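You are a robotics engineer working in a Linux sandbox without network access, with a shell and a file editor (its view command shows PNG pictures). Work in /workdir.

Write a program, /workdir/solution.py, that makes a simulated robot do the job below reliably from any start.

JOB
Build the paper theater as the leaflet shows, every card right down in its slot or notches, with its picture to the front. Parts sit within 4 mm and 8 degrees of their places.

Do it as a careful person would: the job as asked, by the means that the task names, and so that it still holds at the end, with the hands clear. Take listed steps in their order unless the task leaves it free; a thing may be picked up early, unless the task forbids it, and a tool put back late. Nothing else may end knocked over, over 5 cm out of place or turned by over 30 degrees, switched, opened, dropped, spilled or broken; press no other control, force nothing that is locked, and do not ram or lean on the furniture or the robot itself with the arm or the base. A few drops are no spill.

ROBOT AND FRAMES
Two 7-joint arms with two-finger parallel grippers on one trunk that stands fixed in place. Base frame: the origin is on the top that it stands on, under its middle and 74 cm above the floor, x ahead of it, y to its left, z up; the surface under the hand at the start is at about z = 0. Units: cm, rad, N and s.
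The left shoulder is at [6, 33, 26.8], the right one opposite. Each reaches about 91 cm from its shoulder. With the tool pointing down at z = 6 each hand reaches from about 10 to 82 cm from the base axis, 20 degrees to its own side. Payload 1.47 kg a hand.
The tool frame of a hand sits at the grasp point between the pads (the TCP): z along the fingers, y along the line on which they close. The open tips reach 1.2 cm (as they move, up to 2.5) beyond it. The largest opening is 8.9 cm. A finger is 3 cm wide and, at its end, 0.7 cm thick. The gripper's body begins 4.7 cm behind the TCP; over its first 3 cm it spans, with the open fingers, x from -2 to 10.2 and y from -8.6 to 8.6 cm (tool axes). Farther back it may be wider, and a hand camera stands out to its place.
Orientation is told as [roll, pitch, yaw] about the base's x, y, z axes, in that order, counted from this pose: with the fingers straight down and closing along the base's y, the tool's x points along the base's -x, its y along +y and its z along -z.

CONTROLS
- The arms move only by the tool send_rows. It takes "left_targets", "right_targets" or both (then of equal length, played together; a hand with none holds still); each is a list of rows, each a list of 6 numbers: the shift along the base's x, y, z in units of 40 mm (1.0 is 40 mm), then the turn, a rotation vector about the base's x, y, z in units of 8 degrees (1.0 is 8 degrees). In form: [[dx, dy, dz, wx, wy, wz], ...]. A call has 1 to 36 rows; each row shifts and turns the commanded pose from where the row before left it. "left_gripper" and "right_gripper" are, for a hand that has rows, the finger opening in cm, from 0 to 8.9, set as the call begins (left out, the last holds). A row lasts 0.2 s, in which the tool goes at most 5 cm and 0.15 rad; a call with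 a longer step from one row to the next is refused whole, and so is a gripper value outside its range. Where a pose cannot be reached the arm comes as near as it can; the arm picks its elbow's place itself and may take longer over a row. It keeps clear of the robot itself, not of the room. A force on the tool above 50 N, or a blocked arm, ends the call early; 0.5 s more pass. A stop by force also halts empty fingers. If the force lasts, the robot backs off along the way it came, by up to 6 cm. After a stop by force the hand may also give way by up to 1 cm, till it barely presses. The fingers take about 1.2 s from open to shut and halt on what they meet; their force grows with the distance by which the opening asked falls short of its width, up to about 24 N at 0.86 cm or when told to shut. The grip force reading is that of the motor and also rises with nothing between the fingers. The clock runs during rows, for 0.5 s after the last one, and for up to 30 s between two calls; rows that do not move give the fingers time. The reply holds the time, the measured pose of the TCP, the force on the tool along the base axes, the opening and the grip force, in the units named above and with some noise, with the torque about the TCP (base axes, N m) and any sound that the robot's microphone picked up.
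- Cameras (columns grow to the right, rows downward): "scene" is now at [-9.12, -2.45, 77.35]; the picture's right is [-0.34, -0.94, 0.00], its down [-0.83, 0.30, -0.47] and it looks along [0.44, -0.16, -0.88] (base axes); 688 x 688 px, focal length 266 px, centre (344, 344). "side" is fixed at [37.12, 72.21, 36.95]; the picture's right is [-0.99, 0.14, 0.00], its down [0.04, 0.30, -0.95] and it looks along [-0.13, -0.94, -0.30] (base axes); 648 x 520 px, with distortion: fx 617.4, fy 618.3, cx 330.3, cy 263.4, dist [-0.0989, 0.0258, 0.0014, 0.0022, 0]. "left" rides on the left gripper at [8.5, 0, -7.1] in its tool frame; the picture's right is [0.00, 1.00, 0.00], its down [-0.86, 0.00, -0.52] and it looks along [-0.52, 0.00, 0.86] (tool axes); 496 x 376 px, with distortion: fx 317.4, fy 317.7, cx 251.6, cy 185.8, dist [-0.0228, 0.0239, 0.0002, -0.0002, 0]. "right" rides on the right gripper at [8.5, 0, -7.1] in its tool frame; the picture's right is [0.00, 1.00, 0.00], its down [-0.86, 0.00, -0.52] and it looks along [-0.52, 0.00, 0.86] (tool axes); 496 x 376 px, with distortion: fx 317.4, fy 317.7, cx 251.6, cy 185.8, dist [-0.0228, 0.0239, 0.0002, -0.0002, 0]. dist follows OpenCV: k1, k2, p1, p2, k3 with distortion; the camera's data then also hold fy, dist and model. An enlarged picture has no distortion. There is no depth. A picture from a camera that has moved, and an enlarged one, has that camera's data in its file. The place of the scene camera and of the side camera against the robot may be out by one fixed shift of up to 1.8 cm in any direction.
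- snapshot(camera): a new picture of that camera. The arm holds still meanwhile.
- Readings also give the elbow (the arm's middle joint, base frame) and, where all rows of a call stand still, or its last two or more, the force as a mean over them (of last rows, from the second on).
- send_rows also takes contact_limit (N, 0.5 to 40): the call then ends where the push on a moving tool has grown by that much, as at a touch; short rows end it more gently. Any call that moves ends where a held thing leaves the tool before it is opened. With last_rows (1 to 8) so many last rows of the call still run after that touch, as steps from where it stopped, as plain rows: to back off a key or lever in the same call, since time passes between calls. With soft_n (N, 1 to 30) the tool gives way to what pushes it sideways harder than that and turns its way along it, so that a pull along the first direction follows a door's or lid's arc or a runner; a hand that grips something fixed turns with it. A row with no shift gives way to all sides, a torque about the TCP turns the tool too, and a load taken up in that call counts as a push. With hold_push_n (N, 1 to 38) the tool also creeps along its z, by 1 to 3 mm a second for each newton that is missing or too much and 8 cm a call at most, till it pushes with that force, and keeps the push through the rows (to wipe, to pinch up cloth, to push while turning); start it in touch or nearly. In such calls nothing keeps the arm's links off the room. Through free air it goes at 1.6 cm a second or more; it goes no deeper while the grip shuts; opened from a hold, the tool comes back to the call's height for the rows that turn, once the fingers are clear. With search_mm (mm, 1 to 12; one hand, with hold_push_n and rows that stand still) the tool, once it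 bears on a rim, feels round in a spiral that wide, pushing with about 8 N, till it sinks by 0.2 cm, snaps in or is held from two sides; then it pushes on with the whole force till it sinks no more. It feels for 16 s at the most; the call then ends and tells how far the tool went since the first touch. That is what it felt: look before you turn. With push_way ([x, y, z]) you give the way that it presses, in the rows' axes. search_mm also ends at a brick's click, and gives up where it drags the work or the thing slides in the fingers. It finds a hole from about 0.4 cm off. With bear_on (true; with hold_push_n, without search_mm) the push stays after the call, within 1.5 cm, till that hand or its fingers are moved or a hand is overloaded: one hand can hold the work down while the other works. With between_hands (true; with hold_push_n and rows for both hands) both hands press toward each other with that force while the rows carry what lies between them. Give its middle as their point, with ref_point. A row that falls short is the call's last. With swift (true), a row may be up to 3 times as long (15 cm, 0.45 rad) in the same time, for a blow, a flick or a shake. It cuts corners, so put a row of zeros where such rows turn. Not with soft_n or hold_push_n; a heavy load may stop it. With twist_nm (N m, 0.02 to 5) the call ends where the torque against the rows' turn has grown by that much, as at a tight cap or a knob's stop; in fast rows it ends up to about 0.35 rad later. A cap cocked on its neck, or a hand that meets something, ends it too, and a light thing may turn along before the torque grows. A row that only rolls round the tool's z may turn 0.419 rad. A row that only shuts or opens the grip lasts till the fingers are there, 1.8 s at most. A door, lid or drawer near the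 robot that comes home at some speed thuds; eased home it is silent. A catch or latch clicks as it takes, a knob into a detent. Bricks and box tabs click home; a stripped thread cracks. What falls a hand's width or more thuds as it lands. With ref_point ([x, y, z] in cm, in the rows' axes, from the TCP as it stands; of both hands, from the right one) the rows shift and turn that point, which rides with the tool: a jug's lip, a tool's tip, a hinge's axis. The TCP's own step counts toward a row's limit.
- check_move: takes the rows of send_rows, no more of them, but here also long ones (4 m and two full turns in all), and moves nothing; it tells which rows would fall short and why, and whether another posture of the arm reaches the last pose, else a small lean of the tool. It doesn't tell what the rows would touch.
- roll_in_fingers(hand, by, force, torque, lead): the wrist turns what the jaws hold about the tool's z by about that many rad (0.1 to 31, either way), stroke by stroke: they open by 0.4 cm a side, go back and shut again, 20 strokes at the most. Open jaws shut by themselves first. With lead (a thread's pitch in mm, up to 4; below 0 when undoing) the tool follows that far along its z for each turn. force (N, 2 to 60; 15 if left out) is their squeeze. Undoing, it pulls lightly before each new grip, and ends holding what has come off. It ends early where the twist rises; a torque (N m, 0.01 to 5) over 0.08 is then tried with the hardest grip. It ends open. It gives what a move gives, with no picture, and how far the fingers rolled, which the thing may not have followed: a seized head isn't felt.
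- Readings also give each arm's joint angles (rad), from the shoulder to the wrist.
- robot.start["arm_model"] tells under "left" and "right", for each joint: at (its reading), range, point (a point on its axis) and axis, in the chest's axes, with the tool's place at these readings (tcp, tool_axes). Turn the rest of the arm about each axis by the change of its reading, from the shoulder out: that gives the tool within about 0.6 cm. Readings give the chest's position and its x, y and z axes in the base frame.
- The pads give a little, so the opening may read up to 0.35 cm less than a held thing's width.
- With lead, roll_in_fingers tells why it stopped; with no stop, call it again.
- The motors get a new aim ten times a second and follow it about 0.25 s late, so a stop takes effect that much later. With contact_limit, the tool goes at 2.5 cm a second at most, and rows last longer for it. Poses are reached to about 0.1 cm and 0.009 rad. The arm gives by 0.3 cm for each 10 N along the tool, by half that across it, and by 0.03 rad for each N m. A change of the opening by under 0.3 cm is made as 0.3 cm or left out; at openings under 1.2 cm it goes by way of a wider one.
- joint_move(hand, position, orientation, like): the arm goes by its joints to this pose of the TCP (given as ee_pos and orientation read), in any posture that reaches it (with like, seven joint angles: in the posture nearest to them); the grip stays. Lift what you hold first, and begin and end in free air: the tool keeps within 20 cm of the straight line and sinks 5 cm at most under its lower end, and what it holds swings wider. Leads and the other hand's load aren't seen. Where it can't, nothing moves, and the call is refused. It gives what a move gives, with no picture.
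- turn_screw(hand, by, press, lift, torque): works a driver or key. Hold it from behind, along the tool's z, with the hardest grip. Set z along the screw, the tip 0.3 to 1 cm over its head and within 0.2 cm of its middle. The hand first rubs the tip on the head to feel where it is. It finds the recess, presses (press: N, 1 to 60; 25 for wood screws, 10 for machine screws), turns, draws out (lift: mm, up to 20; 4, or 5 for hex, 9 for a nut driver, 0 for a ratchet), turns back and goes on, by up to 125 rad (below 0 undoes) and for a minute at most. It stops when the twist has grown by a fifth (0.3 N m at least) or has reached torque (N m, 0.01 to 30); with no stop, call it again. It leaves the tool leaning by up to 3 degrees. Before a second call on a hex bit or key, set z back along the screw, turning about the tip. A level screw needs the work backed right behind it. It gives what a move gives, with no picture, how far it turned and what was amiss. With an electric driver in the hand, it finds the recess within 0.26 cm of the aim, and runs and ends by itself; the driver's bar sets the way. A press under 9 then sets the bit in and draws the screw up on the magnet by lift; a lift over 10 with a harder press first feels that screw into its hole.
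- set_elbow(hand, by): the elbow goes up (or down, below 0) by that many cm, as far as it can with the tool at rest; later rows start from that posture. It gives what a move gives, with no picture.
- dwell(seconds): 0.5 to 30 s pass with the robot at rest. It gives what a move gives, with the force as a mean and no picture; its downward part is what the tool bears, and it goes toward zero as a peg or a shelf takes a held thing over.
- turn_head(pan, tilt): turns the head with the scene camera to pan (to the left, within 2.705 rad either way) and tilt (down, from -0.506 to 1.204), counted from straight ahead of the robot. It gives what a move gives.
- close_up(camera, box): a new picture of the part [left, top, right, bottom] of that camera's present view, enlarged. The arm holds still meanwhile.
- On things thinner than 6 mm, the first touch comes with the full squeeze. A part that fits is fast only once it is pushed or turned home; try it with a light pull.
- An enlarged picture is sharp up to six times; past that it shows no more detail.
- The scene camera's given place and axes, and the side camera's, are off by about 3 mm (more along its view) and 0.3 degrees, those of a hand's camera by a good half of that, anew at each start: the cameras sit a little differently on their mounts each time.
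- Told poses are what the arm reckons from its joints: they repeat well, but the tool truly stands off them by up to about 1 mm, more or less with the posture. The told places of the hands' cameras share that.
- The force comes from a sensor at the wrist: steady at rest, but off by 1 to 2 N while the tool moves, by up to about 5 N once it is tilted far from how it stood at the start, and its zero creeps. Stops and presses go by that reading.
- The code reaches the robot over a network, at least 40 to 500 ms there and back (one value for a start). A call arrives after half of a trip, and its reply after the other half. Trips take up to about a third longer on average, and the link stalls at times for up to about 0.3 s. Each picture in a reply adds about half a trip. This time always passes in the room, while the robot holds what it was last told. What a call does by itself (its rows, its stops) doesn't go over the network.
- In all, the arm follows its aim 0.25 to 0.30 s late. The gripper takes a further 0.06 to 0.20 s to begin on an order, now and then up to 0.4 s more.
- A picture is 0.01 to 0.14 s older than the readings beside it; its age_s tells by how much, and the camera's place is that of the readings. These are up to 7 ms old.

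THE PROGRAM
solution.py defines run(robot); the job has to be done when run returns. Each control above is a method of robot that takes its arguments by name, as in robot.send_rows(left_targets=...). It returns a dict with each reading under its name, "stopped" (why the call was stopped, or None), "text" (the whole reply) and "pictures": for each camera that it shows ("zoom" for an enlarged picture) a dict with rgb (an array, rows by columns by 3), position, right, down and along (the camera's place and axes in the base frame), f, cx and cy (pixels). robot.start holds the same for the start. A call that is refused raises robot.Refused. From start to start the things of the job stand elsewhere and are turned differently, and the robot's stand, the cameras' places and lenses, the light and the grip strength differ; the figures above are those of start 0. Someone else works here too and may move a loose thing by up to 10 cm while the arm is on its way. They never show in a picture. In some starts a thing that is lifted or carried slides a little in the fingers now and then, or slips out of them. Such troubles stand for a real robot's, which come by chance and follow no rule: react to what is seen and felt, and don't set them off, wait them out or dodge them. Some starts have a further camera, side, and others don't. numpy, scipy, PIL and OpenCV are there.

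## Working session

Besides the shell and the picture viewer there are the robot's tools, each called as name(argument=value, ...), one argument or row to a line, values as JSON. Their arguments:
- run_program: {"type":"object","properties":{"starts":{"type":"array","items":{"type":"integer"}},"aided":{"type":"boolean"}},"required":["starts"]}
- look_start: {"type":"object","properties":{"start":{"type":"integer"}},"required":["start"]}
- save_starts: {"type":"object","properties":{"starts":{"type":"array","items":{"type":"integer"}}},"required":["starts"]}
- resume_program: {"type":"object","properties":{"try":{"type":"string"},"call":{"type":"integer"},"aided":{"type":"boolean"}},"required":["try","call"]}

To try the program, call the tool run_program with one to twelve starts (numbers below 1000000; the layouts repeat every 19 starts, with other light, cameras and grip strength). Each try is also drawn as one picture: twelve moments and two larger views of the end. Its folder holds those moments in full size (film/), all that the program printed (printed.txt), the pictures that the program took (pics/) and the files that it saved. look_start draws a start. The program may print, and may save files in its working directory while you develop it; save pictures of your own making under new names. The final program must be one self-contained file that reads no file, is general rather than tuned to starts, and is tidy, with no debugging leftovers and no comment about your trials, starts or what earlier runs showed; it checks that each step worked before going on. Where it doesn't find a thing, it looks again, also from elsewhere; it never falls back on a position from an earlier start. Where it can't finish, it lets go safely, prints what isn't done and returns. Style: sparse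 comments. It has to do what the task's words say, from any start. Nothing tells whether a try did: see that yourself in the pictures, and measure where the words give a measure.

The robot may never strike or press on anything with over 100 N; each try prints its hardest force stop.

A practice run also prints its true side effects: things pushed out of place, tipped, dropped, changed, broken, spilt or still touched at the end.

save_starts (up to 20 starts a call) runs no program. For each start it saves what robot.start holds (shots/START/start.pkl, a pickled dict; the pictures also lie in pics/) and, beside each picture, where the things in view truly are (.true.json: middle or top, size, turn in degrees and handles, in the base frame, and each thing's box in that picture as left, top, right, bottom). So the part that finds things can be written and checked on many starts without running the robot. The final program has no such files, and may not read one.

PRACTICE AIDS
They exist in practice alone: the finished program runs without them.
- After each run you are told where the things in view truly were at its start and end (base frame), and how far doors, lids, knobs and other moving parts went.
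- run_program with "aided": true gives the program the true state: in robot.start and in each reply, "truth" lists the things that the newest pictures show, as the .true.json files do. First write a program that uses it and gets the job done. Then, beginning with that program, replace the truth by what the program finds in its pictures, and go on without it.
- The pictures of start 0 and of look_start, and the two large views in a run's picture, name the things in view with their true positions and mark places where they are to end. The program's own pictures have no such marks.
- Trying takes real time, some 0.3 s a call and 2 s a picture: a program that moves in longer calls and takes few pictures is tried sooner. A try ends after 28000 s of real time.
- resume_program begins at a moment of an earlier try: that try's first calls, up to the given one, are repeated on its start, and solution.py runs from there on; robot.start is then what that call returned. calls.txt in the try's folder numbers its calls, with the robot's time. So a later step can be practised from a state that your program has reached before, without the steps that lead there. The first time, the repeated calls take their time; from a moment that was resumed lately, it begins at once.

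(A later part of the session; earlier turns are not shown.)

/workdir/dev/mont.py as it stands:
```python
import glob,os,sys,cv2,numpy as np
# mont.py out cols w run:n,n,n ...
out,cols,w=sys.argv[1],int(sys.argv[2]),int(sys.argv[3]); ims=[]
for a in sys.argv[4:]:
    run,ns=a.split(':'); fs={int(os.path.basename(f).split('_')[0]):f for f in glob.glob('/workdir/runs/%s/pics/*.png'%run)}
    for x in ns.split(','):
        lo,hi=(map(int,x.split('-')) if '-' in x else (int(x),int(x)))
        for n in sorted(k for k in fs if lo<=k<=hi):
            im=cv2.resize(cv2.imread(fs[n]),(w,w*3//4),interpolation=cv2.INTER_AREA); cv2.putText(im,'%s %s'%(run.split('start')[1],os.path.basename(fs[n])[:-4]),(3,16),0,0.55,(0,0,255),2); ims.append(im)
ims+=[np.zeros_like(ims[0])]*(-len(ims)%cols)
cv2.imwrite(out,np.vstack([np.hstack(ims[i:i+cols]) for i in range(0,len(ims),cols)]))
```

run_program(
  starts=[157,158,159,160,161,162,163,164,165,167,168,175],
)

```text
start 157: the program ran to its end; ended at 952 s after 426 calls; force stops 0; side effects: none; picture: runs/078_start157/film.png
truly, at the start (base frame, cm): theater base middle [37.6, -0.9, 1.1], turned 150.0 degrees; night sky card middle [35.6, -30.6, 7.5], turned -103.0 degrees; hill card middle [36.1, 27.6, 4.3], turned -88.0 degrees; pine tree card middle [27.1, -34.0, 5.2], turned -103.0 degrees; cottage card middle [29.0, 23.3, 4.4], turned -88.0 degrees; hedgehog card middle [29.3, -24.7, 3.2], turned -103.0 degrees; toadstool card middle [28.7, 32.3, 3.6], turned -88.0 degrees; fence card middle [21.3, -27.3, 2.4], turned -103.0 degrees; stage arch middle [39.9, 27.7, 7.5], turned -88.0 degrees; notched rail middle [25.3, 27.2, 2.2], turned -88.0 degrees; notched rail middle [24.8, -28.1, 2.2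], turned -103.0 degrees; moon hanger middle [31.8, -29.8, 4.0], turned -103.0 degrees; cloud hanger middle [32.5, 27.5, 3.3], turned -88.0 degrees; card holder middle [32.5, 27.5, 0.9], turned -88.0 degrees; mini mister middle [38.3, 43.5, 4.1], turned -90.0 degrees; stamp scrubber middle [31.3, 43.5, 3.1], turned -60.0 degrees
truly, at the end (base frame, cm): theater base middle [37.6, -0.9, 1.1], turned 150.0 degrees; night sky card middle [34.6, -6.1, 7.7], turned 150.0 degrees; hill card middle [35.8, -4.0, 4.5], turned 150.0 degrees; pine tree card middle [40.9, -4.2, 5.3], turned 150.0 degrees; cottage card middle [34.0, -0.3, 4.6], turned 150.0 degrees; hedgehog card middle [39.3, -0.5, 3.4], turned 150.0 degrees; toadstool card middle [33.3, 2.9, 3.8], turned 150.0 degrees; fence card middle [39.4, 2.2, 2.6], turned 150.0 degrees; stage arch middle [40.6, 4.3, 7.7], turned 150.0 degrees; notched rail middle [44.5, -4.9, 14.2], turned -120.0 degrees; notched rail middle [30.7, 3.1, 14.2], turned 60.0 degrees; moon hanger middle [36.4, -3.0, 12.8], turned 150.0 degrees; cloud hanger middle [38.9, 1.2, 13.5], turned 150.0 degrees; dauber cap middle [24.3, 50.5, 1.0], turned 90.0 degrees; heart page middle [13.8, -75.3, 1.5], turned -88.0 degrees

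start 158: the program ran to its end; ended at 902 s after 424 calls; force stops 0; side effects: none; picture: runs/078_start158/film.png
truly, at the start (base frame, cm): theater base middle [27.4, -11.0, 1.1], turned -1.0 degrees; night sky card middle [37.3, -32.5, 7.5], turned -90.0 degrees; hill card middle [38.4, 13.4, 4.3], turned -93.0 degrees; pine tree card middle [29.9, -37.7, 5.2], turned -90.0 degrees; cottage card middle [31.0, 9.8, 4.4], turned -93.0 degrees; hedgehog card middle [29.8, -28.2, 3.2], turned -90.0 degrees; toadstool card middle [31.5, 18.8, 3.6], turned -93.0 degrees; fence card middle [22.7, -32.5, 2.4], turned -90.0 degrees; stage arch middle [42.3, 13.2, 7.5], turned -93.0 degrees; notched rail middle [27.6, 14.0, 2.2], turned -93.0 degrees; notched rail middle [26.3, -32.5, 2.2], turned -90.0 degrees; moon hanger middle [33.5, -32.5, 4.0], turned -90.0 degrees; cloud hanger middle [34.8, 13.6, 3.3], turned -93.0 degrees; card holder middle [34.8, 13.6, 0.9], turned -93.0 degrees; leaflet middle [61.9, 2.4, 13.3], turned -81.0 degrees; card holder middle [29.9, -32.5, 0.9], turned -90.0 degrees
truly, at the end (base frame, cm): theater base middle [27.4, -10.9, 1.1], turned -1.0 degrees; night sky card middle [27.6, -4.9, 7.7], turned -1.0 degrees; hill card middle [27.5, -7.3, 4.5], turned -1.0 degrees; pine tree card middle [22.9, -9.7, 5.3], turned -1.0 degrees; cottage card middle [30.9, -9.8, 4.6], turned -1.0 degrees; hedgehog card middle [26.2, -12.1, 3.4], turned -1.0 degrees; toadstool card middle [33.0, -12.2, 3.8], turned -1.0 degrees; fence card middle [27.4, -14.5, 2.6], turned -1.0 degrees; stage arch middle [27.4, -16.9, 7.7], turned -1.0 degrees; notched rail middle [19.5, -10.8, 14.2], turned -91.0 degrees; notched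 rail middle [35.5, -11.1, 14.2], turned -91.0 degrees; moon hanger middle [27.6, -8.5, 12.8], turned -1.0 degrees; cloud hanger middle [27.5, -13.4, 13.5], turned -1.0 degrees; dauber cap middle [24.3, 52.5, 1.0], turned 90.0 degrees

start 159: the program ran to its end; ended at 1035 s after 424 calls; force stops 0; side effects: none; picture: runs/078_start159/film.png
truly, at the start (base frame, cm): theater base middle [37.5, 4.9, 1.1], turned 109.0 degrees; night sky card middle [31.7, -21.2, 7.5], turned -68.0 degrees; hill card middle [41.7, 30.9, 4.3], turned -90.0 degrees; pine tree card middle [26.7, -28.8, 5.2], turned -68.0 degrees; cottage card middle [34.5, 26.9, 4.4], turned -90.0 degrees; hedgehog card middle [23.2, -20.0, 3.2], turned -68.0 degrees; toadstool card middle [34.5, 35.9, 3.6], turned -90.0 degrees; fence card middle [18.1, -26.7, 2.4], turned -68.0 degrees; stage arch middle [45.6, 30.9, 7.5], turned -90.0 degrees; notched rail middle [30.9, 30.9, 2.2], turned -90.0 degrees; notched rail middle [21.5, -25.3, 2.2], turned -68.0 degrees; moon hanger middle [28.1, -22.6, 4.0], turned -68.0 degrees; cloud hanger middle [38.1, 30.9, 3.3], turned -90.0 degrees; leaflet middle [60.1, -5.6, 13.3], turned -92.0 degrees; mini mister middle [38.3, 48.5, 4.1], turned -90.0 degrees; black dauber middle [45.3, 48.5, 3.9], turned -105.0 degrees
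truly, at the end (base frame, cm): theater base middle [37.6, 4.9, 1.1], turned 109.0 degrees; night sky card middle [32.0, 3.0, 7.7], turned 109.0 degrees; hill card middle [34.2, 3.7, 4.5], turned 109.0 degrees; pine tree card middle [38.0, 0.1, 5.3], turned 109.0 degrees; cottage card middle [35.4, 7.7, 4.6], turned 109.0 degrees; hedgehog card middle [39.2, 4.1, 3.4], turned 109.0 degrees; toadstool card middle [37.0, 10.6, 3.8], turned 108.0 degrees; fence card middle [41.1, 6.0, 2.6], turned 109.0 degrees; stage arch middle [43.3, 6.8, 7.7], turned 109.0 degrees; notched rail middle [40.2, -2.7, 14.2], turned -161.0 degrees; notched rail middle [35.1, 12.5, 14.2], turned 19.0 degrees; moon hanger middle [35.4, 4.1, 12.8], turned 109.0 degrees; cloud hanger middle [39.9, 5.6, 13.5], turned 109.0 degrees; heart page middle [13.8, -70.3, 1.5], turned -88.0 degrees; flower page middle [22.8, -70.3, 1.5], turned -92.0 degrees; page rest middle [13.8, -70.3, 0.6], turned -90.0 degrees

start 160: the program ran to its end; ended at 2445 s after 1092 calls; force stops 0; side effects: none; picture: runs/078_start160/film.png
truly, at the start (base frame, cm): theater base middle [23.9, -5.4, 1.1], turned 24.0 degrees; night sky card middle [45.3, -32.2, 7.5], turned -66.0 degrees; hill card middle [26.8, 20.4, 4.3], turned -106.0 degrees; pine tree card middle [40.5, -40.0, 5.2], turned -66.0 degrees; cottage card middle [18.8, 18.5, 4.4], turned -106.0 degrees; hedgehog card middle [36.7, -31.3, 3.2], turned -66.0 degrees; toadstool card middle [21.3, 27.2, 3.6], turned -106.0 degrees; fence card middle [31.9, -38.2, 2.4], turned -66.0 degrees; stage arch middle [30.5, 19.3, 7.5], turned -106.0 degrees; notched rail middle [16.4, 23.3, 2.2], turned -106.0 degrees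; notched rail middle [35.2, -36.7, 2.2], turned -66.0 degrees; moon hanger middle [41.7, -33.8, 4.0], turned -66.0 degrees; cloud hanger middle [23.4, 21.4, 3.3], turned -106.0 degrees; mini mister middle [38.3, 38.5, 4.1], turned -90.0 degrees; black dauber middle [45.3, 38.5, 3.9], turned -105.0 degrees; leaflet middle [62.5, 5.8, 13.3], turned -96.0 degrees
truly, at the end (base frame, cm): theater base middle [23.8, -5.7, 1.1], turned 25.0 degrees; night sky card middle [21.3, -0.3, 7.7], turned 25.0 degrees; hill card middle [22.3, -2.5, 4.5], turned 25.0 degrees; pine tree card middle [19.2, -6.6, 5.3], turned 25.0 degrees; cottage card middle [26.4, -3.2, 4.6], turned 25.0 degrees; hedgehog card middle [23.2, -7.3, 3.4], turned 25.0 degrees; toadstool card middle [29.4, -4.5, 3.8], turned 25.0 degrees; fence card middle [25.4, -9.0, 2.6], turned 25.0 degrees; stage arch middle [26.4, -11.1, 7.7], turned 25.0 degrees; notched rail middle [16.6, -9.1, 14.2], turned 115.0 degrees; notched rail middle [31.2, -2.3, 14.2], turned -65.0 degrees; moon hanger middle [22.9, -3.5, 12.8], turned 25.0 degrees; cloud hanger middle [24.9, -7.9, 13.5], turned 25.0 degrees

start 161: the program ran to its end; ended at 1026 s after 417 calls; force stops 0; side effects: none; picture: runs/078_start161/film.png
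truly, at the start (base frame, cm): theater base middle [37.6, 1.7, 1.1], turned 149.0 degrees; night sky card middle [37.1, -29.9, 7.5], turned -122.0 degrees; hill card middle [33.3, 31.7, 4.3], turned -94.0 degrees; pine tree card middle [28.1, -30.4, 5.2], turned -122.0 degrees; cottage card middle [25.8, 28.2, 4.4], turned -94.0 degrees; hedgehog card middle [33.1, -22.3, 3.2], turned -122.0 degrees; toadstool card middle [26.4, 37.2, 3.6], turned -94.0 degrees; fence card middle [24.7, -22.2, 2.4], turned -122.0 degrees; stage arch middle [37.1, 31.4, 7.5], turned -94.0 degrees; notched rail middle [22.5, 32.5, 2.2], turned -94.0 degrees; notched rail middle [27.7, -24.1, 2.2], turned -122.0 degrees; moon hanger middle [33.9, -27.9, 4.0], turned -122.0 degrees; cloud hanger middle [29.7, 32.0, 3.3], turned -94.0 degrees; black dauber middle [45.3, 48.5, 3.9], turned -105.0 degrees; leaflet middle [62.2, 3.8, 13.3], turned -91.0 degrees; mini mister middle [38.3, 48.5, 4.1], turned -90.0 degrees
truly, at the end (base frame, cm): theater base middle [37.6, 1.7, 1.1], turned 149.0 degrees; night sky card middle [34.6, -3.5, 7.7], turned 149.0 degrees; hill card middle [35.7, -1.4, 4.5], turned 149.0 degrees; pine tree card middle [40.9, -1.7, 5.3], turned 149.0 degrees; cottage card middle [34.0, 2.4, 4.6], turned 149.0 degrees; hedgehog card middle [39.3, 2.1, 3.4], turned 149.0 degrees; toadstool card middle [33.4, 5.5, 3.8], turned 149.0 degrees; fence card middle [39.4, 4.8, 2.6], turned 149.0 degrees; stage arch middle [40.7, 6.8, 7.7], turned 149.0 degrees; notched rail middle [44.5, -2.4, 14.2], turned 60.0 degrees; notched rail middle [30.7, 5.8, 14.2], turned 59.0 degrees; moon hanger middle [36.4, -0.4, 12.8], turned 149.0 degrees; cloud hanger middle [38.9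, 3.7, 13.5], turned 149.0 degrees; heart page middle [13.8, -70.3, 1.5], turned -88.0 degrees; dauber cap middle [24.3, 62.5, 1.0], turned 90.0 degrees; dauber cap middle [24.3, 55.5, 1.0], turned 90.0 degrees

start 162: the program ran to its end; ended at 982 s after 466 calls; force stops 0; side effects: none; picture: runs/078_start162/film.png
truly, at the start (base frame, cm): theater base middle [38.5, -0.2, 1.1], turned -10.0 degrees; night sky card middle [45.6, -25.0, 7.5], turned -91.0 degrees; hill card middle [34.9, 30.7, 4.3], turned -71.0 degrees; pine tree card middle [38.0, -30.1, 5.2], turned -91.0 degrees; cottage card middle [29.4, 24.5, 4.4], turned -71.0 degrees; hedgehog card middle [38.2, -20.5, 3.2], turned -91.0 degrees; toadstool card middle [26.5, 33.1, 3.6], turned -71.0 degrees; fence card middle [31.0, -24.7, 2.4], turned -91.0 degrees; stage arch middle [38.6, 31.9, 7.5], turned -71.0 degrees; notched rail middle [24.7, 27.1, 2.2], turned -71.0 degrees; notched rail middle [34.6, -24.8, 2.2], turned -91.0 degrees; moon hanger middle [41.7, -25.0, 4.0], turned -91.0 degrees; cloud hanger middle [31.5, 29.5, 3.3], turned -71.0 degrees; mini mister middle [38.3, 48.5, 4.1], turned -90.0 degrees; black dauber middle [45.3, 48.5, 3.9], turned -105.0 degrees; card holder middle [31.5, 29.5, 0.9], turned -71.0 degrees
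truly, at the end (base frame, cm): theater base middle [38.5, -0.3, 1.1], turned -10.0 degrees; night sky card middle [39.6, 5.6, 7.7], turned -10.0 degrees; hill card middle [39.1, 3.2, 4.5], turned -10.0 degrees; pine tree card middle [34.2, 1.6, 5.3], turned -10.0 degrees; cottage card middle [42.1, 0.3, 4.6], turned -10.0 degrees; hedgehog card middle [37.1, -1.3, 3.4], turned -10.0 degrees; toadstool card middle [43.9, -2.5, 3.8], turned -10.0 degrees; fence card middle [38.0, -3.9, 2.6], turned -10.0 degrees; stage arch middle [37.6, -6.3, 7.7], turned -10.0 degrees; notched rail middle [30.7, 1.0, 14.2], turned -100.0 degrees; notched rail middle [46.5, -1.8, 14.2], turned 80.0 degrees; moon hanger middle [39.0, 2.0, 12.8], turned -10.0 degrees; cloud hanger middle [38.2, -2.7, 13.5], turned -10.0 degrees; heart page middle [13.8, -70.3, 1.5], turned -88.0 degrees; dauber cap middle [24.3, 62.5, 1.0], turned 90.0 degrees; dauber cap middle [24.3, 55.5, 1.0], turned 90.0 degrees

start 163: the program ran to its end; ended at 911 s after 421 calls; force stops 0; side effects: none; picture: runs/078_start163/film.png
truly, at the start (base frame, cm): theater base middle [36.0, -1.4, 1.1], turned -96.0 degrees; night sky card middle [47.0, -31.3, 7.5], turned -98.0 degrees; hill card middle [44.5, 25.1, 4.3], turned -74.0 degrees; pine tree card middle [38.9, -35.4, 5.2], turned -98.0 degrees; cottage card middle [38.7, 19.3, 4.4], turned -74.0 degrees; hedgehog card middle [40.2, -26.0, 3.2], turned -98.0 degrees; toadstool card middle [36.2, 27.9, 3.6], turned -74.0 degrees; fence card middle [32.5, -29.3, 2.4], turned -98.0 degrees; stage arch middle [48.2, 26.2, 7.5], turned -74.0 degrees; notched rail middle [34.1, 22.1, 2.2], turned -74.0 degrees; notched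 rail middle [36.0, -29.8, 2.2], turned -98.0 degrees; moon hanger middle [43.2, -30.8, 4.0], turned -98.0 degrees; cloud hanger middle [41.0, 24.1, 3.3], turned -74.0 degrees; leaflet middle [64.6, -1.6, 13.3], turned -89.0 degrees; card holder middle [41.0, 24.1, 0.9], turned -74.0 degrees; mini mister middle [38.3, 43.5, 4.1], turned -90.0 degrees
truly, at the end (base frame, cm): theater base middle [36.0, -1.5, 1.1], turned -96.0 degrees; night sky card middle [42.0, -2.2, 7.7], turned -96.0 degrees; hill card middle [39.6, -1.9, 4.5], turned -96.0 degrees; pine tree card middle [37.7, 2.9, 5.3], turned -96.0 degrees; cottage card middle [36.8, -5.1, 4.6], turned -96.0 degrees; hedgehog card middle [34.9, -0.1, 3.4], turned -96.0 degrees; toadstool card middle [34.2, -7.0, 3.8], turned -96.0 degrees; fence card middle [32.4, -1.1, 2.6], turned -96.0 degrees; stage arch middle [30.0, -0.8, 7.7], turned -96.0 degrees; notched rail middle [36.9, 6.5, 14.2], turned 174.0 degrees; notched rail middle [35.1, -9.4, 14.2], turned 174.0 degrees; moon hanger middle [38.4, -1.7, 12.8], turned -97.0 degrees; cloud hanger middle [33.6, -1.2, 13.5], turned -96.0 degrees; dauber cap middle [24.3, 57.5, 1.0], turned 90.0 degrees; dauber cap middle [24.3, 50.5, 1.0], turned 90.0 degrees; heart page middle [13.8, -75.3, 1.5], turned -88.0 degrees

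start 164: the program ran to its end; ended at 1057 s after 452 calls; force stops 0; side effects: none; picture: runs/078_start164/film.png
truly, at the start (base frame, cm): theater base middle [30.8, 1.1, 1.1], turned -162.0 degrees; night sky card middle [39.0, -31.3, 7.5], turned -91.0 degrees; hill card middle [33.2, 26.2, 4.3], turned -93.0 degrees; pine tree card middle [31.4, -36.3, 5.2], turned -91.0 degrees; cottage card middle [25.8, 22.6, 4.4], turned -93.0 degrees; hedgehog card middle [31.6, -26.8, 3.2], turned -91.0 degrees; toadstool card middle [26.3, 31.6, 3.6], turned -93.0 degrees; fence card middle [24.3, -31.0, 2.4], turned -91.0 degrees; stage arch middle [37.0, 26.0, 7.5], turned -93.0 degrees; notched rail middle [22.4, 26.8, 2.2], turned -93.0 degrees; notched rail middle [27.9, -31.0, 2.2], turned -91.0 degrees; moon hanger middle [35.1, -31.2, 4.0], turned -91.0 degrees; cloud hanger middle [29.6, 26.4, 3.3], turned -93.0 degrees; leaflet middle [57.7, -0.3, 13.3], turned -83.0 degrees; black dauber middle [40.3, 43.5, 3.9], turned -105.0 degrees; mini mister middle [33.3, 43.5, 4.1], turned -90.0 degrees
truly, at the end (base frame, cm): theater base middle [30.9, 1.1, 1.1], turned -162.0 degrees; night sky card middle [32.7, -4.6, 7.7], turned -162.0 degrees; hill card middle [32.0, -2.3, 4.5], turned -162.0 degrees; pine tree card middle [35.6, 1.5, 5.3], turned -162.0 degrees; cottage card middle [28.0, -1.1, 4.6], turned -162.0 degrees; hedgehog card middle [31.8, 2.7, 3.4], turned -162.0 degrees; toadstool card middle [25.2, 0.5, 3.8], turned -162.0 degrees; fence card middle [29.8, 4.6, 2.6], turned -162.0 degrees; stage arch middle [29.1, 6.9, 7.7], turned -162.0 degrees; notched rail middle [38.5, 3.7, 14.2], turned -72.0 degrees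; notched rail middle [23.3, -1.3, 14.2], turned -72.0 degrees; moon hanger middle [31.7, -1.1, 12.8], turned -162.0 degrees; cloud hanger middle [30.2, 3.5, 13.5], turned -162.0 degrees; dauber cap middle [19.3, 57.5, 1.0], turned 90.0 degrees; dauber cap middle [19.3, 50.5, 1.0], turned 90.0 degrees; dome brush middle [33.3, 57.5, 2.8], turned -90.0 degrees

start 165: the program ran to its end; ended at 1109 s after 455 calls; force stops 0; side effects: none; picture: runs/078_start165/film.png
truly, at the start (base frame, cm): theater base middle [21.0, 13.2, 1.1], turned -39.0 degrees; night sky card middle [28.7, -14.5, 7.5], turned -95.0 degrees; hill card middle [41.5, 40.0, 4.3], turned -105.0 degrees; pine tree card middle [20.9, -19.1, 5.2], turned -95.0 degrees; cottage card middle [33.5, 38.0, 4.4], turned -105.0 degrees; hedgehog card middle [21.7, -9.6, 3.2], turned -95.0 degrees; toadstool card middle [35.8, 46.7, 3.6], turned -105.0 degrees; fence card middle [14.1, -13.3, 2.4], turned -95.0 degrees; stage arch middle [45.3, 39.1, 7.5], turned -105.0 degrees; notched rail middle [31.1, 42.8, 2.2], turned -105.0 degrees; notched rail middle [17.7, -13.6, 2.2], turned -95.0 degrees; moon hanger middle [24.9, -14.2, 4.0], turned -95.0 degrees; cloud hanger middle [38.0, 41.0, 3.3], turned -105.0 degrees; leaflet middle [63.3, 2.6, 13.3], turned -90.0 degrees; black dauber middle [45.3, 58.5, 3.9], turned -105.0 degrees; mini mister middle [38.3, 58.5, 4.1], turned -90.0 degrees
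truly, at the end (base frame, cm): theater base middle [21.1, 13.3, 1.1], turned -39.0 degrees; night sky card middle [24.9, 17.9, 7.7], turned -39.0 degrees; hill card middle [23.4, 16.0, 4.5], turned -39.0 degrees; pine tree card middle [18.2, 17.1, 5.3], turned -39.0 degrees; cottage card middle [24.4, 12.1, 4.6], turned -39.0 degrees; hedgehog card middle [19.3, 13.1, 3.4], turned -39.0 degrees; toadstool card middle [24.7, 8.8, 3.8], turned -39.0 degrees; fence card middle [18.8, 10.5, 2.6], turned -39.0 degrees; stage arch middle [17.3, 8.6, 7.7], turned -39.0 degrees; notched rail middle [14.9, 18.3, 14.2], turned -129.0 degrees; notched rail middle [27.3, 8.2, 14.2], turned 51.0 degrees; moon hanger middle [22.6, 15.1, 12.8], turned -39.0 degrees; cloud hanger middle [19.6, 11.4, 13.5], turned -39.0 degrees; heart page middle [13.8, -60.3, 1.5], turned -88.0 degrees; flower page middle [22.8, -60.3, 1.5], turned -92.0 degrees; page rest middle [13.8, -60.3, 0.6], turned -90.0 degrees

start 167: the program ran to its end; ended at 191 s after 66 calls; force stops 0; side effects: none; picture: runs/078_start167/film.png
truly, at the start (base frame, cm): theater base middle [37.1, -25.2, 1.1], turned 172.0 degrees; night sky card middle [29.1, -52.4, 7.5], turned -97.0 degrees; hill card middle [28.9, 1.1, 4.3], turned -100.0 degrees; pine tree card middle [21.0, -56.6, 5.2], turned -97.0 degrees; cottage card middle [21.1, -1.6, 4.4], turned -100.0 degrees; hedgehog card middle [22.2, -47.2, 3.2], turned -97.0 degrees; toadstool card middle [22.6, 7.2, 3.6], turned -100.0 degrees; fence card middle [14.5, -50.6, 2.4], turned -97.0 degrees; stage arch middle [32.7, 0.4, 7.5], turned -100.0 degrees; notched rail middle [18.2, 2.9, 2.2], turned -100.0 degrees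; notched rail middle [18.1, -51.0, 2.2], turned -97.0 degrees; moon hanger middle [25.2, -51.9, 4.0], turned -97.0 degrees; cloud hanger middle [25.3, 1.7, 3.3], turned -100.0 degrees; black dauber middle [45.3, 18.5, 3.9], turned -105.0 degrees; mini mister middle [38.3, 18.5, 4.1], turned -90.0 degrees; card holder middle [21.7, -51.5, 0.9], turned -97.0 degrees
truly, at the end (base frame, cm): theater base middle [37.1, -25.2, 1.1], turned 172.0 degrees; night sky card middle [29.1, -52.4, 7.5], turned -97.0 degrees; hill card middle [28.9, 1.1, 4.3], turned -100.0 degrees; pine tree card middle [21.0, -56.6, 5.2], turned -97.0 degrees; cottage card middle [21.1, -1.6, 4.4], turned -100.0 degrees; hedgehog card middle [22.2, -47.2, 3.2], turned -97.0 degrees; toadstool card middle [22.6, 7.2, 3.6], turned -100.0 degrees; fence card middle [14.5, -50.6, 2.4], turned -97.0 degrees; stage arch middle [32.7, 0.4, 7.5], turned -100.0 degrees; notched rail middle [18.2, 2.9, 2.2], turned -100.0 degrees; notched rail middle [18.1, -51.0, 2.2], turned -97.0 degrees; moon hanger middle [25.2, -51.9, 4.0], turned -97.0 degrees; cloud hanger middle [25.3, 1.7, 3.3], turned -100.0 degrees; card holder middle [21.7, -51.5, 0.9], turned -97.0 degrees
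Not finished, because the holder of the night sky was not found. Not in place: night sky, hill, pine tree, cottage, hedgehog, toadstool, fence, stage arch, left rail, right rail, moon hanger, cloud hanger.

start 168: the program ran to its end; ended at 936 s after 471 calls; force stops 0; side effects: none; picture: runs/078_start168/film.png
truly, at the start (base frame, cm): theater base middle [27.5, -7.1, 1.1], turned -176.0 degrees; night sky card middle [43.4, -30.4, 7.5], turned -81.0 degrees; hill card middle [30.6, 22.1, 4.3], turned -103.0 degrees; pine tree card middle [36.8, -36.7, 5.2], turned -81.0 degrees; cottage card middle [22.7, 19.8, 4.4], turned -103.0 degrees; hedgehog card middle [35.3, -27.3, 3.2], turned -81.0 degrees; toadstool card middle [24.7, 28.6, 3.6], turned -103.0 degrees; fence card middle [28.9, -32.7, 2.4], turned -81.0 degrees; stage arch middle [34.4, 21.3, 7.5], turned -103.0 degrees; notched rail middle [20.1, 24.5, 2.2], turned -103.0 degrees; notched rail middle [32.5, -32.1, 2.2], turned -81.0 degrees; moon hanger middle [39.6, -31.0, 4.0], turned -81.0 degrees; cloud hanger middle [27.1, 22.9, 3.3], turned -103.0 degrees; leaflet middle [61.4, -9.3, 13.3], turned -89.0 degrees; black dauber middle [45.3, 43.5, 3.9], turned -105.0 degrees; mini mister middle [38.3, 43.5, 4.1], turned -90.0 degrees
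truly, at the end (base frame, cm): theater base middle [27.6, -7.2, 1.1], turned -175.0 degrees; night sky card middle [28.0, -13.2, 7.7], turned -175.0 degrees; hill card middle [27.9, -10.8, 4.5], turned -175.0 degrees; pine tree card middle [32.3, -8.1, 5.4], turned -175.0 degrees; cottage card middle [24.4, -8.7, 4.6], turned -175.0 degrees; hedgehog card middle [28.8, -5.9, 3.4], turned -176.0 degrees; toadstool card middle [21.9, -6.5, 3.8], turned -175.0 degrees; fence card middle [27.3, -3.6, 2.6], turned -175.0 degrees; stage arch middle [27.1, -1.2, 7.7], turned -175.0 degrees; notched rail middle [35.6, -6.6, 14.2], turned -86.0 degrees; notched rail middle [19.6, -7.9, 14.2], turned -86.0 degrees; moon hanger middle [27.8, -9.6, 12.8], turned -175.0 degrees; cloud hanger middle [27.4, -4.9, 13.5], turned -175.0 degrees; dauber cap middle [24.3, 57.5, 1.0], turned 90.0 degrees; dauber cap middle [24.3, 50.5, 1.0], turned 90.0 degrees; heart page middle [13.8, -75.3, 1.5], turned -88.0 degrees

start 175: the program ran to its end; ended at 1838 s after 748 calls; force stops 0; side effects: none; picture: runs/078_start175/film.png
truly, at the start (base frame, cm): theater base middle [14.4, 0.3, 1.1], turned 89.0 degrees; night sky card middle [33.4, -24.6, 7.5], turned -79.0 degrees; hill card middle [31.1, 26.6, 4.3], turned -104.0 degrees; pine tree card middle [27.1, -31.1, 5.2], turned -79.0 degrees; cottage card middle [23.1, 24.6, 4.4], turned -104.0 degrees; hedgehog card middle [25.3, -21.7, 3.2], turned -79.0 degrees; toadstool card middle [25.4, 33.3, 3.6], turned -104.0 degrees; fence card middle [19.1, -27.3, 2.4], turned -79.0 degrees; stage arch middle [34.8, 25.7, 7.5], turned -104.0 degrees; notched rail middle [20.6, 29.3, 2.2], turned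 -104.0 degrees; notched rail middle [22.6, -26.6, 2.2], turned -79.0 degrees; moon hanger middle [29.7, -25.3, 4.0], turned -79.0 degrees; cloud hanger middle [27.6, 27.5, 3.3], turned -104.0 degrees; leaflet middle [53.6, 6.8, 13.3], turned -93.0 degrees; black dauber middle [35.3, 48.5, 3.9], turned -105.0 degrees; pink dauber middle [35.3, 55.5, 3.9], turned -65.0 degrees
truly, at the end (base frame, cm): theater base middle [14.3, 0.3, 1.1], turned 90.0 degrees; night sky card middle [8.3, 0.3, 7.7], turned 90.0 degrees; hill card middle [10.7, 0.4, 4.5], turned 90.0 degrees; pine tree card middle [13.1, -4.2, 5.3], turned 90.0 degrees; cottage card middle [13.1, 3.7, 4.6], turned 90.0 degrees; hedgehog card middle [15.5, -0.9, 3.4], turned 90.0 degrees; toadstool card middle [15.5, 5.9, 3.8], turned 90.0 degrees; fence card middle [17.9, 0.3, 2.6], turned 90.0 degrees; stage arch middle [20.3, 0.3, 7.7], turned 90.0 degrees; notched rail middle [14.4, -7.7, 14.2], turned -180.0 degrees; notched rail middle [14.3, 8.3, 14.2], turned -180.0 degrees; moon hanger middle [11.9, 0.3, 12.8], turned 90.0 degrees; cloud hanger middle [16.7, 0.3, 13.5], turned 90.0 degrees; spray top middle [21.3, 62.5, 1.7], turned 90.0 degrees; dauber cap middle [14.3, 62.5, 1.0], turned 90.0 degrees; spritz bottle middle [28.3, 55.5, 4.0], turned -90.0 degrees
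```

```bash
cd /workdir; cmp solution.py runs/078_start167/solution.py && echo same; for s in 157 158 159 160 161 162 163 164 165 167 168 175; do echo "-- $s: $(cat runs/078_start$s/printed.txt | head -5 | cut -c1-200)"; done; ls runs/078_start167/pics | grep png | tr '\n' ' '; cut -c1-60 runs/078_start167/calls.txt | tr '\n' ';'; sed -n 81,260p src/e_job.py
```

```text
same
-- 157: 
-- 158: 
-- 159: 
-- 160: 
-- 161: 
-- 162: 
-- 163: 
-- 164: 
-- 165: 
-- 167: Not finished, because the holder of the night sky was not found. Not in place: night sky, hill, pine tree, cottage, hedgehog, toadstool, fence, stage arch, left rail, right rail, moon hanger, cloud ha
-- 168: 
-- 175: 
000_left.png 000_right.png 000_scene.png 000_side.png 006_scene.png 007_zoom.png 008_zoom.png 010_zoom.png 012_zoom.png 014_zoom.png 021_right.png 030_left.png 034_left.png 041_right.png 047_right.png 061_left.png 069_right.png 075_left.png 079_left.png 086_right.png 1 2.5 s joint_move;2 5.1 s joint_move;3 7.9 s joint_move;4 9.6 s turn_head;5 10.0 s snapshot;6 10.6 s close_up;7 24.6 s close_up;8 30.8 s close_up;9 37.0 s close_up;10 43.2 s close_up;11 52.0 s joint_move;12 54.9 s joint_move;13 57.2 s send_rows;14 57.6 s snapshot;15 62.0 s joint_move;16 64.9 s joint_move;17 67.9 s joint_move;18 70.5 s joint_move;19 72.3 s joint_move;20 74.6 s send_rows;21 75.0 s snapshot;22 81.4 s joint_move;23 82.9 s send_rows;24 83.3 s snapshot;25 89.3 s joint_move;26 92.1 s joint_move;27 94.8 s joint_move;28 97.0 s send_rows;29 97.4 s snapshot;30 103.5 s joint_move;31 107.7 s joint_move;32 109.2 s send_rows;33 109.5 s snapshot;34 115.6 s joint_move;35 118.8 s joint_move;36 121.8 s joint_move;37 123.9 s joint_move;38 125.7 s joint_move;39 128.3 s send_rows;40 130.6 s send_rows;41 130.9 s snapshot;42 135.2 s joint_move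;43 138.3 s joint_move;44 141.2 s joint_move;45 144.6 s joint_move;46 146.0 s send_rows;47 146.4 s snapshot;48 151.8 s joint_move;49 154.6 s joint_move;50 157.3 s joint_move;51 158.8 s send_rows;52 159.1 s snapshot;53 167.1 s joint_move;54 168.6 s send_rows;55 169.0 s snapshot;56 173.7 s joint_move;57 176.2 s joint_move;58 179.2 s joint_move;59 181.6 s joint_move;60 183.9 s send_rows;61 184.3 s snapshot;62 188.8 s joint_move;63 191.1 s joint_move;TABLE = ((30, -5), (24, 58))
FIRST_LOOKS = ((30, -5), (30, 25), (28, -38), (34, -20), (24, 10))
BALL = 1.15 * np.vstack([np.eye(3), -np.eye(3), corners((-0.58, 0.58) * 3)])
PALE_FACED = ("fence",)
INSPECTION = (((50, 90, 130), 15), ((90, 270), -12))
# Bearings from which to look for a fallen card, and how sure of its pose one must be to stop after them.
HUNT_ROUNDS = (((90, 270), 1.3), ((0, 180), 1.05), ((45, 135, 270), 0.9), ((90, 225, 315), 0.75))


class Surveyor(Mover):
    """Finds the boards, the cameras' errors and fallen cards."""

    def __init__(self, robot):
        super().__init__(robot)
        self.mount_error = {hand: np.eye(4) for hand in HANDS}
        self.head_error = {hand: np.eye(4) for hand in HANDS}
        self.overview = None

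    def standing(self):
        return [card for card in self.cards if card.berth]

    def cards_on(self, board):
        return [(card, card.berth.local) for card in self.standing() if card.berth.board is board]

    def own_view(self, hand):
        """A hand camera's picture, without what the fingers and their card hide."""
        view, tool = self.rig.snapshot(hand), self.rig.tool(hand)
        view.pose = view.pose @ self.mount_error[hand]
        solids = hand_solids(tool, self.rig.opening(hand), 14)
        if self.load(hand) is not None:
            solids += card_solids(self.card, tool @ self.hold, lean=0)
        return view.behind(solids)

    def head_view(self, points, hand):
        """An enlarged picture from the head, placed as a hand's readings have it."""
        view = self.rig.close_up(apply(inverse(self.head_error[hand]), points))
        view.pose = self.head_error[hand] @ view.pose
        return view

    def table_view(self, points):
        """A picture from the head without what the arms hide."""
        spheres = np.vstack([arm.spheres(self.rig.joints(hand)[None])[0] for hand, arm in self.planner.arms.items()])
        return self.head_view(points, HANDS[0]).behind([centre + radius * BALL for *centre, radius in spheres])

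    def search(self, view, board):
        """Looks for a board in a picture: anywhere at first, later round its last place."""
        last, cards = board.pose, self.cards_on(board)
        guesses = list(board_guesses(view, board, *(TABLE if last is None else (last[:2, 3], (13, 13))), 3))
        fits = []
        for guess in guesses + ([] if last is None else [last]):
            for _ in range(3):
                guess = guess @ turn(z=np.pi)
                if last is not None and abs(wrap(yaw_of(guess) - yaw_of(last))) > 1.2:
                    continue
                fit = fit_board(view, board, guess, cards, 2)
                guess = levelled(fit.pose) if fit.quality > 0.65 else guess
                is_good = fit.quality > 0.65 + 8 / (fit.count + 1)
                if is_good and (last is not None or self.is_known_by_its_cards(view, fit, cards)):
                    fits.append(fit)
        if fits:
            ranks = [fit.quality + fit.count / 500 - 0.4 * is_a_slot_off(view, board, fit.pose, cards) for fit in fits]
            board.pose, board.just_found = levelled(fits[np.argmax(ranks)].pose), True
        return bool(fits)

    @staticmethod
    def is_known_by_its_cards(view, fit, cards):
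        if not cards:
            return fit.quality > 0.8 and fit.count > 70
        card, local = max(cards, key=lambda item: item[0].height)
        share, in_sight = max(tint_share(view, card, fit.pose @ local @ turn(x=lean)) for lean in (-0.06, 0, 0.06))
        return share > 0.35 and in_sight > 0.6

    def lookouts(self, near):
        """Pictures of the table, from the head and then from the hands."""
        for x, y in near:
            yield self.table_view(corners((x - 24, x + 24, y - 30, y + 30, 0, 2)))
        for x, y in near:
            for hand in sorted(HANDS, key=lambda hand: -y * self.planner.arms[hand].side):
                poses = [shift(x, y, 36) @ turn(z=deg(yaw)) @ shift(-12) @ TOOL_DOWN for yaw in (0, 60, -60, 180)]
                try:
                    self.go(hand, self.planner.best_station(hand, poses))
                except OutOfReach:
                    continue
                if self.load(hand) is None:
                    self.rig.fingers(hand, WIDE_OPEN)
                yield self.own_view(hand)

    def find(self, *boards):
        self.park(*HANDS)
        near = [board.pose[:2, 3] for board in boards if board.pose is not None]
        missing = list(boards)
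        for view in self.lookouts(near or FIRST_LOOKS):
            missing = [board for board in missing if not self.search(view, board)]
            if not missing:
                return
        raise NotFound(f"the {missing[0].name} was not found")

    def find_again(self, board):
        """A board that turns out to have stayed put keeps its pose, even if the next looks at it are poor."""
        last = board.pose
        self.find(board)
        if are_close(last, board.pose, 0.4, 0.025):
            board.pose, board.vouched_for = last, True

    def check_boards(self):
        """Looks from the head whether the boards still stand where they did."""
        self.park(*HANDS)
        view = self.table_view(np.vstack([apply(board.pose, corners((-11, 11, -9, 9, 0, 0))) for board in self.boards]))
        for board in self.boards:
            if fit_board(view, board, board.pose, self.cards_on(board), 0).quality < 0.55:
                with contextlib.suppress(Trouble):
                    self.find_again(board)

    def look(self, hand, board):
        """Takes a board's pose anew from the hand above it."""
        view, last = self.own_view(hand), board.pose
        for reach in (0, 1.5):
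            fit = fit_board(view, board, last, self.cards_on(board), reach)
            if fit.quality > (0.7 if board.just_found or not reach else 0.85) and fit.count > 10:
                board.pose, board.just_found = levelled(fit.pose), False
                return
        if not board.vouched_for:
            raise Moved(board)

    def calibrate_mount(self, hand):
        """Turns the hand above the bare base, which shows how its camera truly sits."""
        base = self.base
        x, y = base.pose[:2, 3]
        poses = [shift(max(x, 20), y, 22) @ turn(z=yaw) @ TOOL_DOWN for yaw in np.radians([0, 90, 180, 270])]
        posture = self.planner.best_station(hand, poses).posture
        self.park(other_hand(hand))
        self.rig.fingers(hand, WIDE_OPEN)
        views = []
        for roll in (-2.3, -0.77, 0.77, 2.3):
            self.travel(hand, np.r_[posture[:6], roll])
            self.rig.pause(hand)
            views.append(self.own_view(hand))
        for view in views[::-1]:
            fits = [fit_board(view, base, base.pose @ turn(z=yaw), [], 3) for yaw in (0, np.pi)]
            error, fit = camera_fix(views, base, levelled(max(fits, key=lambda fit: fit.quality).pose))
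            if fit.quality > 0.8:
                self.mount_error[hand], base.pose = self.mount_error[hand] @ error, fit.pose
                return
        raise Moved(base)

    def base_from_head(self):
        """Where the head camera, as it is told to sit, sees the bare base."""
        self.park(*HANDS)
        view = self.rig.close_up(apply(self.base.pose, corners((-14, 14, -11, 11, 0, 2))))
        fit = fit_board(view, self.base, self.base.pose, [], 3)
        for _ in range(3):
            fit = refine(view, fit.pose, board_edges(self.base, view.eye(fit.pose)), WOOD, (1, 1, 1, 1e-3, 1e-3, 0.01))
        if fit.quality < 0.7:
            raise Moved(self.base)
        return fit.pose

    def calibrate(self, hand):
        """Ties a hand's camera and the head camera to that hand's readings."""
        before = self.base_from_head()
        self.calibrate_mount(hand)
        after = self.base_from_head()
        if norm(after[:2, 3] - before[:2, 3]) > 0.3 or norm(rotvec(inverse(before) @ after)) > 0.02:
            raise Moved(self.base)
        self.head_error[hand] = self.base.pose @ inverse(after)
        return True

    def sighting(self, view, middle, viewer=None):
        spheres = [MAST_SPHERES]
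        for hand, arm in self.planner.arms.items():
            spheres.append(arm.spheres(self.rig.joints(hand)[None])[0, (arm.links < 6) | (hand != viewer)])
        return Sighting(view, self.boards, self.standing(), np.vstack(spheres) + (0, 0, 0, 1.2), middle)

    def survey(self):
        """Takes the view of the whole table, by which other things are later told from a fallen card."""
        self.find(*self.holders)
        self.overview = self.sighting(self.head_view(corners((-10, 55, -55, 50, 0, 0)), HANDS[0]), np.array([25, 0, 0]))
        return True

    def nearer_hand(self, place):
        return min(HANDS, key=lambda hand: norm(self.planner.arms[hand].points[0] - place))
```

View /workdir/runs/078_start167/film.png

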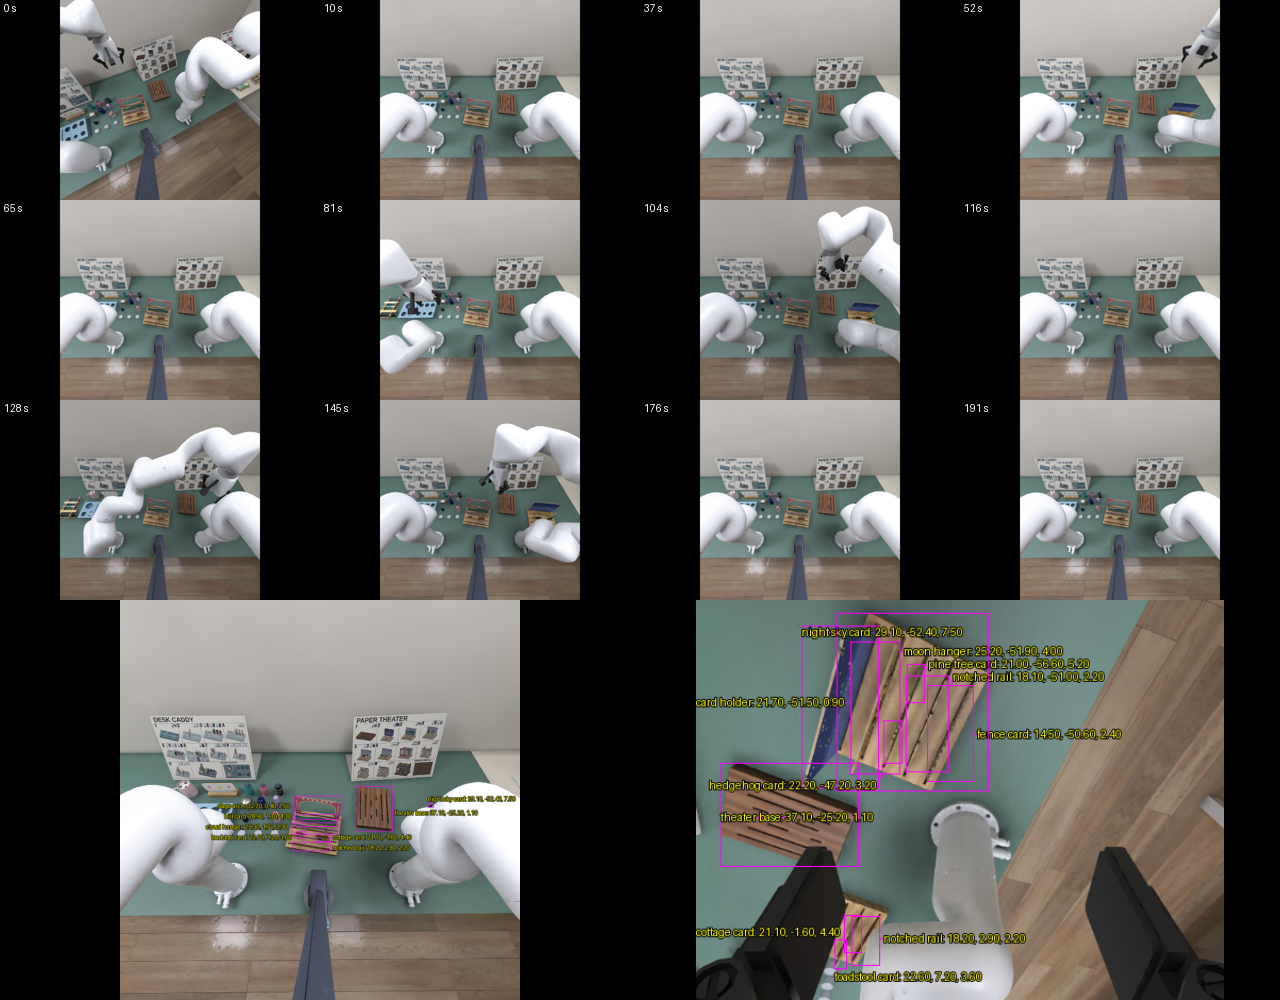

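```bash
cd /workdir; python3 dev/mont.py /tmp/m3.png 4 460 078_start167:10,21,41,47,61,69,86 2>&1 | tail -3; ls dev; ls -d runs/*_start{15,34,53,72,91,110,129,148} 2>/dev/null; grep -n "def board_guesses" -A40 src/c_vision*.py | cut -d- -f3- ; grep -n "def tint_share" -A16 src/c_vision*.py | cut -d- -f3-; sed -n 621,713p src/e_job.py; sed -n 56,68p src/e_job.py
```

```text
an.py
brief.sh
calls.py
cards.pkl
cards_rect.py
cards_rect2.py
chk.py
chk46.py
ds.py
ed.py
fake.py
feedstat.py
keep.py
kin0.py
kin1.py
layouts.py
lib0.py
mk.py
mont.py
p1.py
p2.py
p3.py
r_find.sh
ref.pkl
rl.py
seq.py
shove_data.py
shove_sim.py
shoves.pkl
sl.sh
slots.py
t_135.py
t_band.py
t_bias.py
t_cmd.py
t_cock.py
t_cock2.py
t_cock3.py
t_cock4.py
t_edge.py
t_face.py
t_fg.py
t_fin.py
t_find.py
t_fing.py
t_fing0.py
t_fing2.py
t_first.py
t_glob.py
t_hb.py
t_head.py
t_held.py
t_insp.py
t_insp2.py
t_jm.py
t_out.py
t_plan.py
t_press.py
t_reach.py
t_reach2.py
t_ref.py
t_res.py
t_rim.py
t_route.py
t_salv.py
t_scan.py
t_search.py
t_see.py
t_show.py
t_show2.py
t_verd.py
t_wedge.py
tr.sh
track.py
ul.py
unused.py
v_look.py
v_show.py
wrap.py
x_data.py
x_drop.py
x_fric.py
x_fric2.py
x_insp.py
x_jm.py
x_jm2.py
x_lift.py
x_pics.py
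x_probe.py
x_shove.py
x_soft.py
x_step.py
x_top.py
runs/034_start15
runs/039_start72
runs/047_start91
runs/064_start110
runs/069_start129
runs/070_start148
src/c_vision.py:357:def board_guesses(view, board, middle, span, count):
    """Poses round a middle at which a patch of wood of a board's size shows."""
    cell, half = 0.5, 30
    extents = np.add(span, half * cell)
    x, y = (centre + np.arange(-extent, extent + cell, cell) for centre, extent in zip(middle, extents))
    wood = woodiness(view, np.stack(np.broadcast_arrays(x[None], y[:, None], board.top), -1))
    grid = np.stack(np.meshgrid(*[np.arange(-half, half + 1) * cell] * 2), -1)
    yaws = np.radians(np.arange(0, 180, 5))
    scores = []
    for yaw in yaws:
        out = (np.abs(grid @ turn(z=yaw)[:2, :2]) - board.half_size).max(-1)
        template = 0.3 * (out < 0) + 0.7 * ((out < 0) & (out > -2)) - 1.0 * ((out > 0) & (out < 2))
        scores.append(cv2.matchTemplate(wood, (template / np.abs(template).sum()).astype(np.float32), cv2.TM_CCORR))
    scores = np.array(scores)
    for _ in range(count):
        k, row, column = np.unravel_index(scores.argmax(), scores.shape)
        if scores[k, row, column] < 0.2:
            return
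        yield planar(x[column + half], y[row + half], yaws[k])
        alike = np.abs(wrap(2 * (yaws - yaws[k]))) < 1.2
        scores[alike, max(row - 12, 0):row + 13, max(column - 12, 0):column + 13] = -1
src/c_vision.py:68:def tint_share(view, card, pose):
    """How much of a card's face shows the card's main hue, and how much of the face is in sight."""
    colours, clear = view.sample(apply(pose, card.inside[card.inside[:, 2] > 0.3 * card.height])[None])
    hue, saturation, _ = cv2.cvtColor(colours / 255, cv2.COLOR_RGB2HSV)[0].T
    alike = (np.abs(wrap(np.radians(hue - card.hue))) < deg(22)) & (saturation > 0.15)
    return (alike & clear[0]).sum() / (clear.sum() + 1), clear.mean()


def shows_a_picture(view, card, pose):
    """Whether the face turned to the camera is many-coloured; the backs are plain."""
    face = upright(np.stack(np.meshgrid(np.arange(200) / 10 - 10, np.arange(150) / 10), -1),
                   math.copysign(HALF_THICK, view.eye(pose)[1]))
    colours, clear = view.sample(apply(pose, face))
    inner = cv2.erode(card.mask * clear, np.ones((5, 5)), borderValue=0) > 0
    if inner.sum() < 100:
        return None
    off = np.log(colours[inner] + 8)
        return card.home

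    def persist(self, step, *arguments):
        """Repeats a step until it tells that it is through."""
        last, moved, vain_searches = "it took too many attempts", None, 0
        for _ in range(ATTEMPTS):
            try:
                for board in self.boards:
                    board.vouched_for = False
                if moved:
                    self.find_again(moved)
                    moved = None
                if step(*arguments):
                    return
            except Moved as trouble:
                moved = trouble.board
            except Trouble as trouble:
                last = str(trouble)
                vain_searches += isinstance(trouble, NotFound)
                if vain_searches > 4:
                    break
        raise GivenUp(last)

    def prepare(self):
        self.park(*HANDS)
        self.rig.face_the_table()
        self.find(*self.boards)
        for hand in HANDS:
            self.persist(self.calibrate, hand)
        self.persist(self.survey)

    def take_down(self, card):
        """Takes a card back from the theater to its holder."""
        seats, card.seats, card.home = card.seats, card.rests, False
        try:
            self.bring_home(card)
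        finally:
            card.seats, card.home = seats, False

    def bring_home(self, card):
        self.tried = Record(card)
        self.persist(self.advance, card)

    def put_right(self, card):
        """Presses home a card that has been jolted in its seat; if that does not help, it counts as fallen."""
        is_stuck = card.jolts > 2
        for other in self.cards[:self.cards.index(card):-1]:
            if other.home and not other.berth.is_slot and (is_stuck or not list(self.planner.press_tools(card))):
                self.take_down(other)
        self.trail = []
        self.note_place(card, card.berth.pose)
        seat, card.berth = card.berth, None if is_stuck else card.berth
        try:
            self.bring_home(card)
        except GivenUp:
            if self.card is not None:
                raise
            card.berth, card.jolts = seat, MOST_JOLTS + 1

    def inspect(self):
        with contextlib.suppress(Trouble):
            for card, stance in self.astray():
                card.home, card.stance, card.jolts = False, stance, card.jolts + 1

    def build(self):
        self.prepare()
        while left := [card for card in self.cards if not card.home and card.jolts <= MOST_JOLTS]:
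            card = left[0]
            is_jolted = card.berth in card.seats
            (self.put_right if is_jolted else self.bring_home)(card)
            if is_jolted or self.tried.poses or card.name in INSPECTED_AFTER:
                self.inspect()
        if not all(card.home for card in self.cards):
            raise GivenUp("a card has left its place and could not be put back")

    def withdraw(self):
        """Lays down any card that is still held, and takes the hands away."""
        if self.card is not None:
            with contextlib.suppress(Trouble):
                self.lay_down()
        for hand in HANDS:
            with contextlib.suppress(Trouble):
                self.park(hand)


def run(robot):
    builder = Builder(robot)
    try:
        builder.build()
    except (Trouble, GivenUp) as trouble:
        missing = ", ".join(card.name for card in builder.cards if not card.home)
        print(f"Not finished, because {trouble}. Not in place: {missing}.")
    builder.withdraw()
                self.check_grip()
            if not (arrived or self.rig.felt_a_drop() and self.swing(hand, q)):
                raise OutOfReach(f"the {hand} arm was stopped on its way")

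    def park(self, *hands):
        for hand in hands:
            if np.abs(self.rig.joints(hand) - PARKED).max() > 0.3:
                self.travel(hand, PARKED)

    def go(self, hand, station):
        self.park(other_hand(hand))
        self.travel(hand, station.posture)
```

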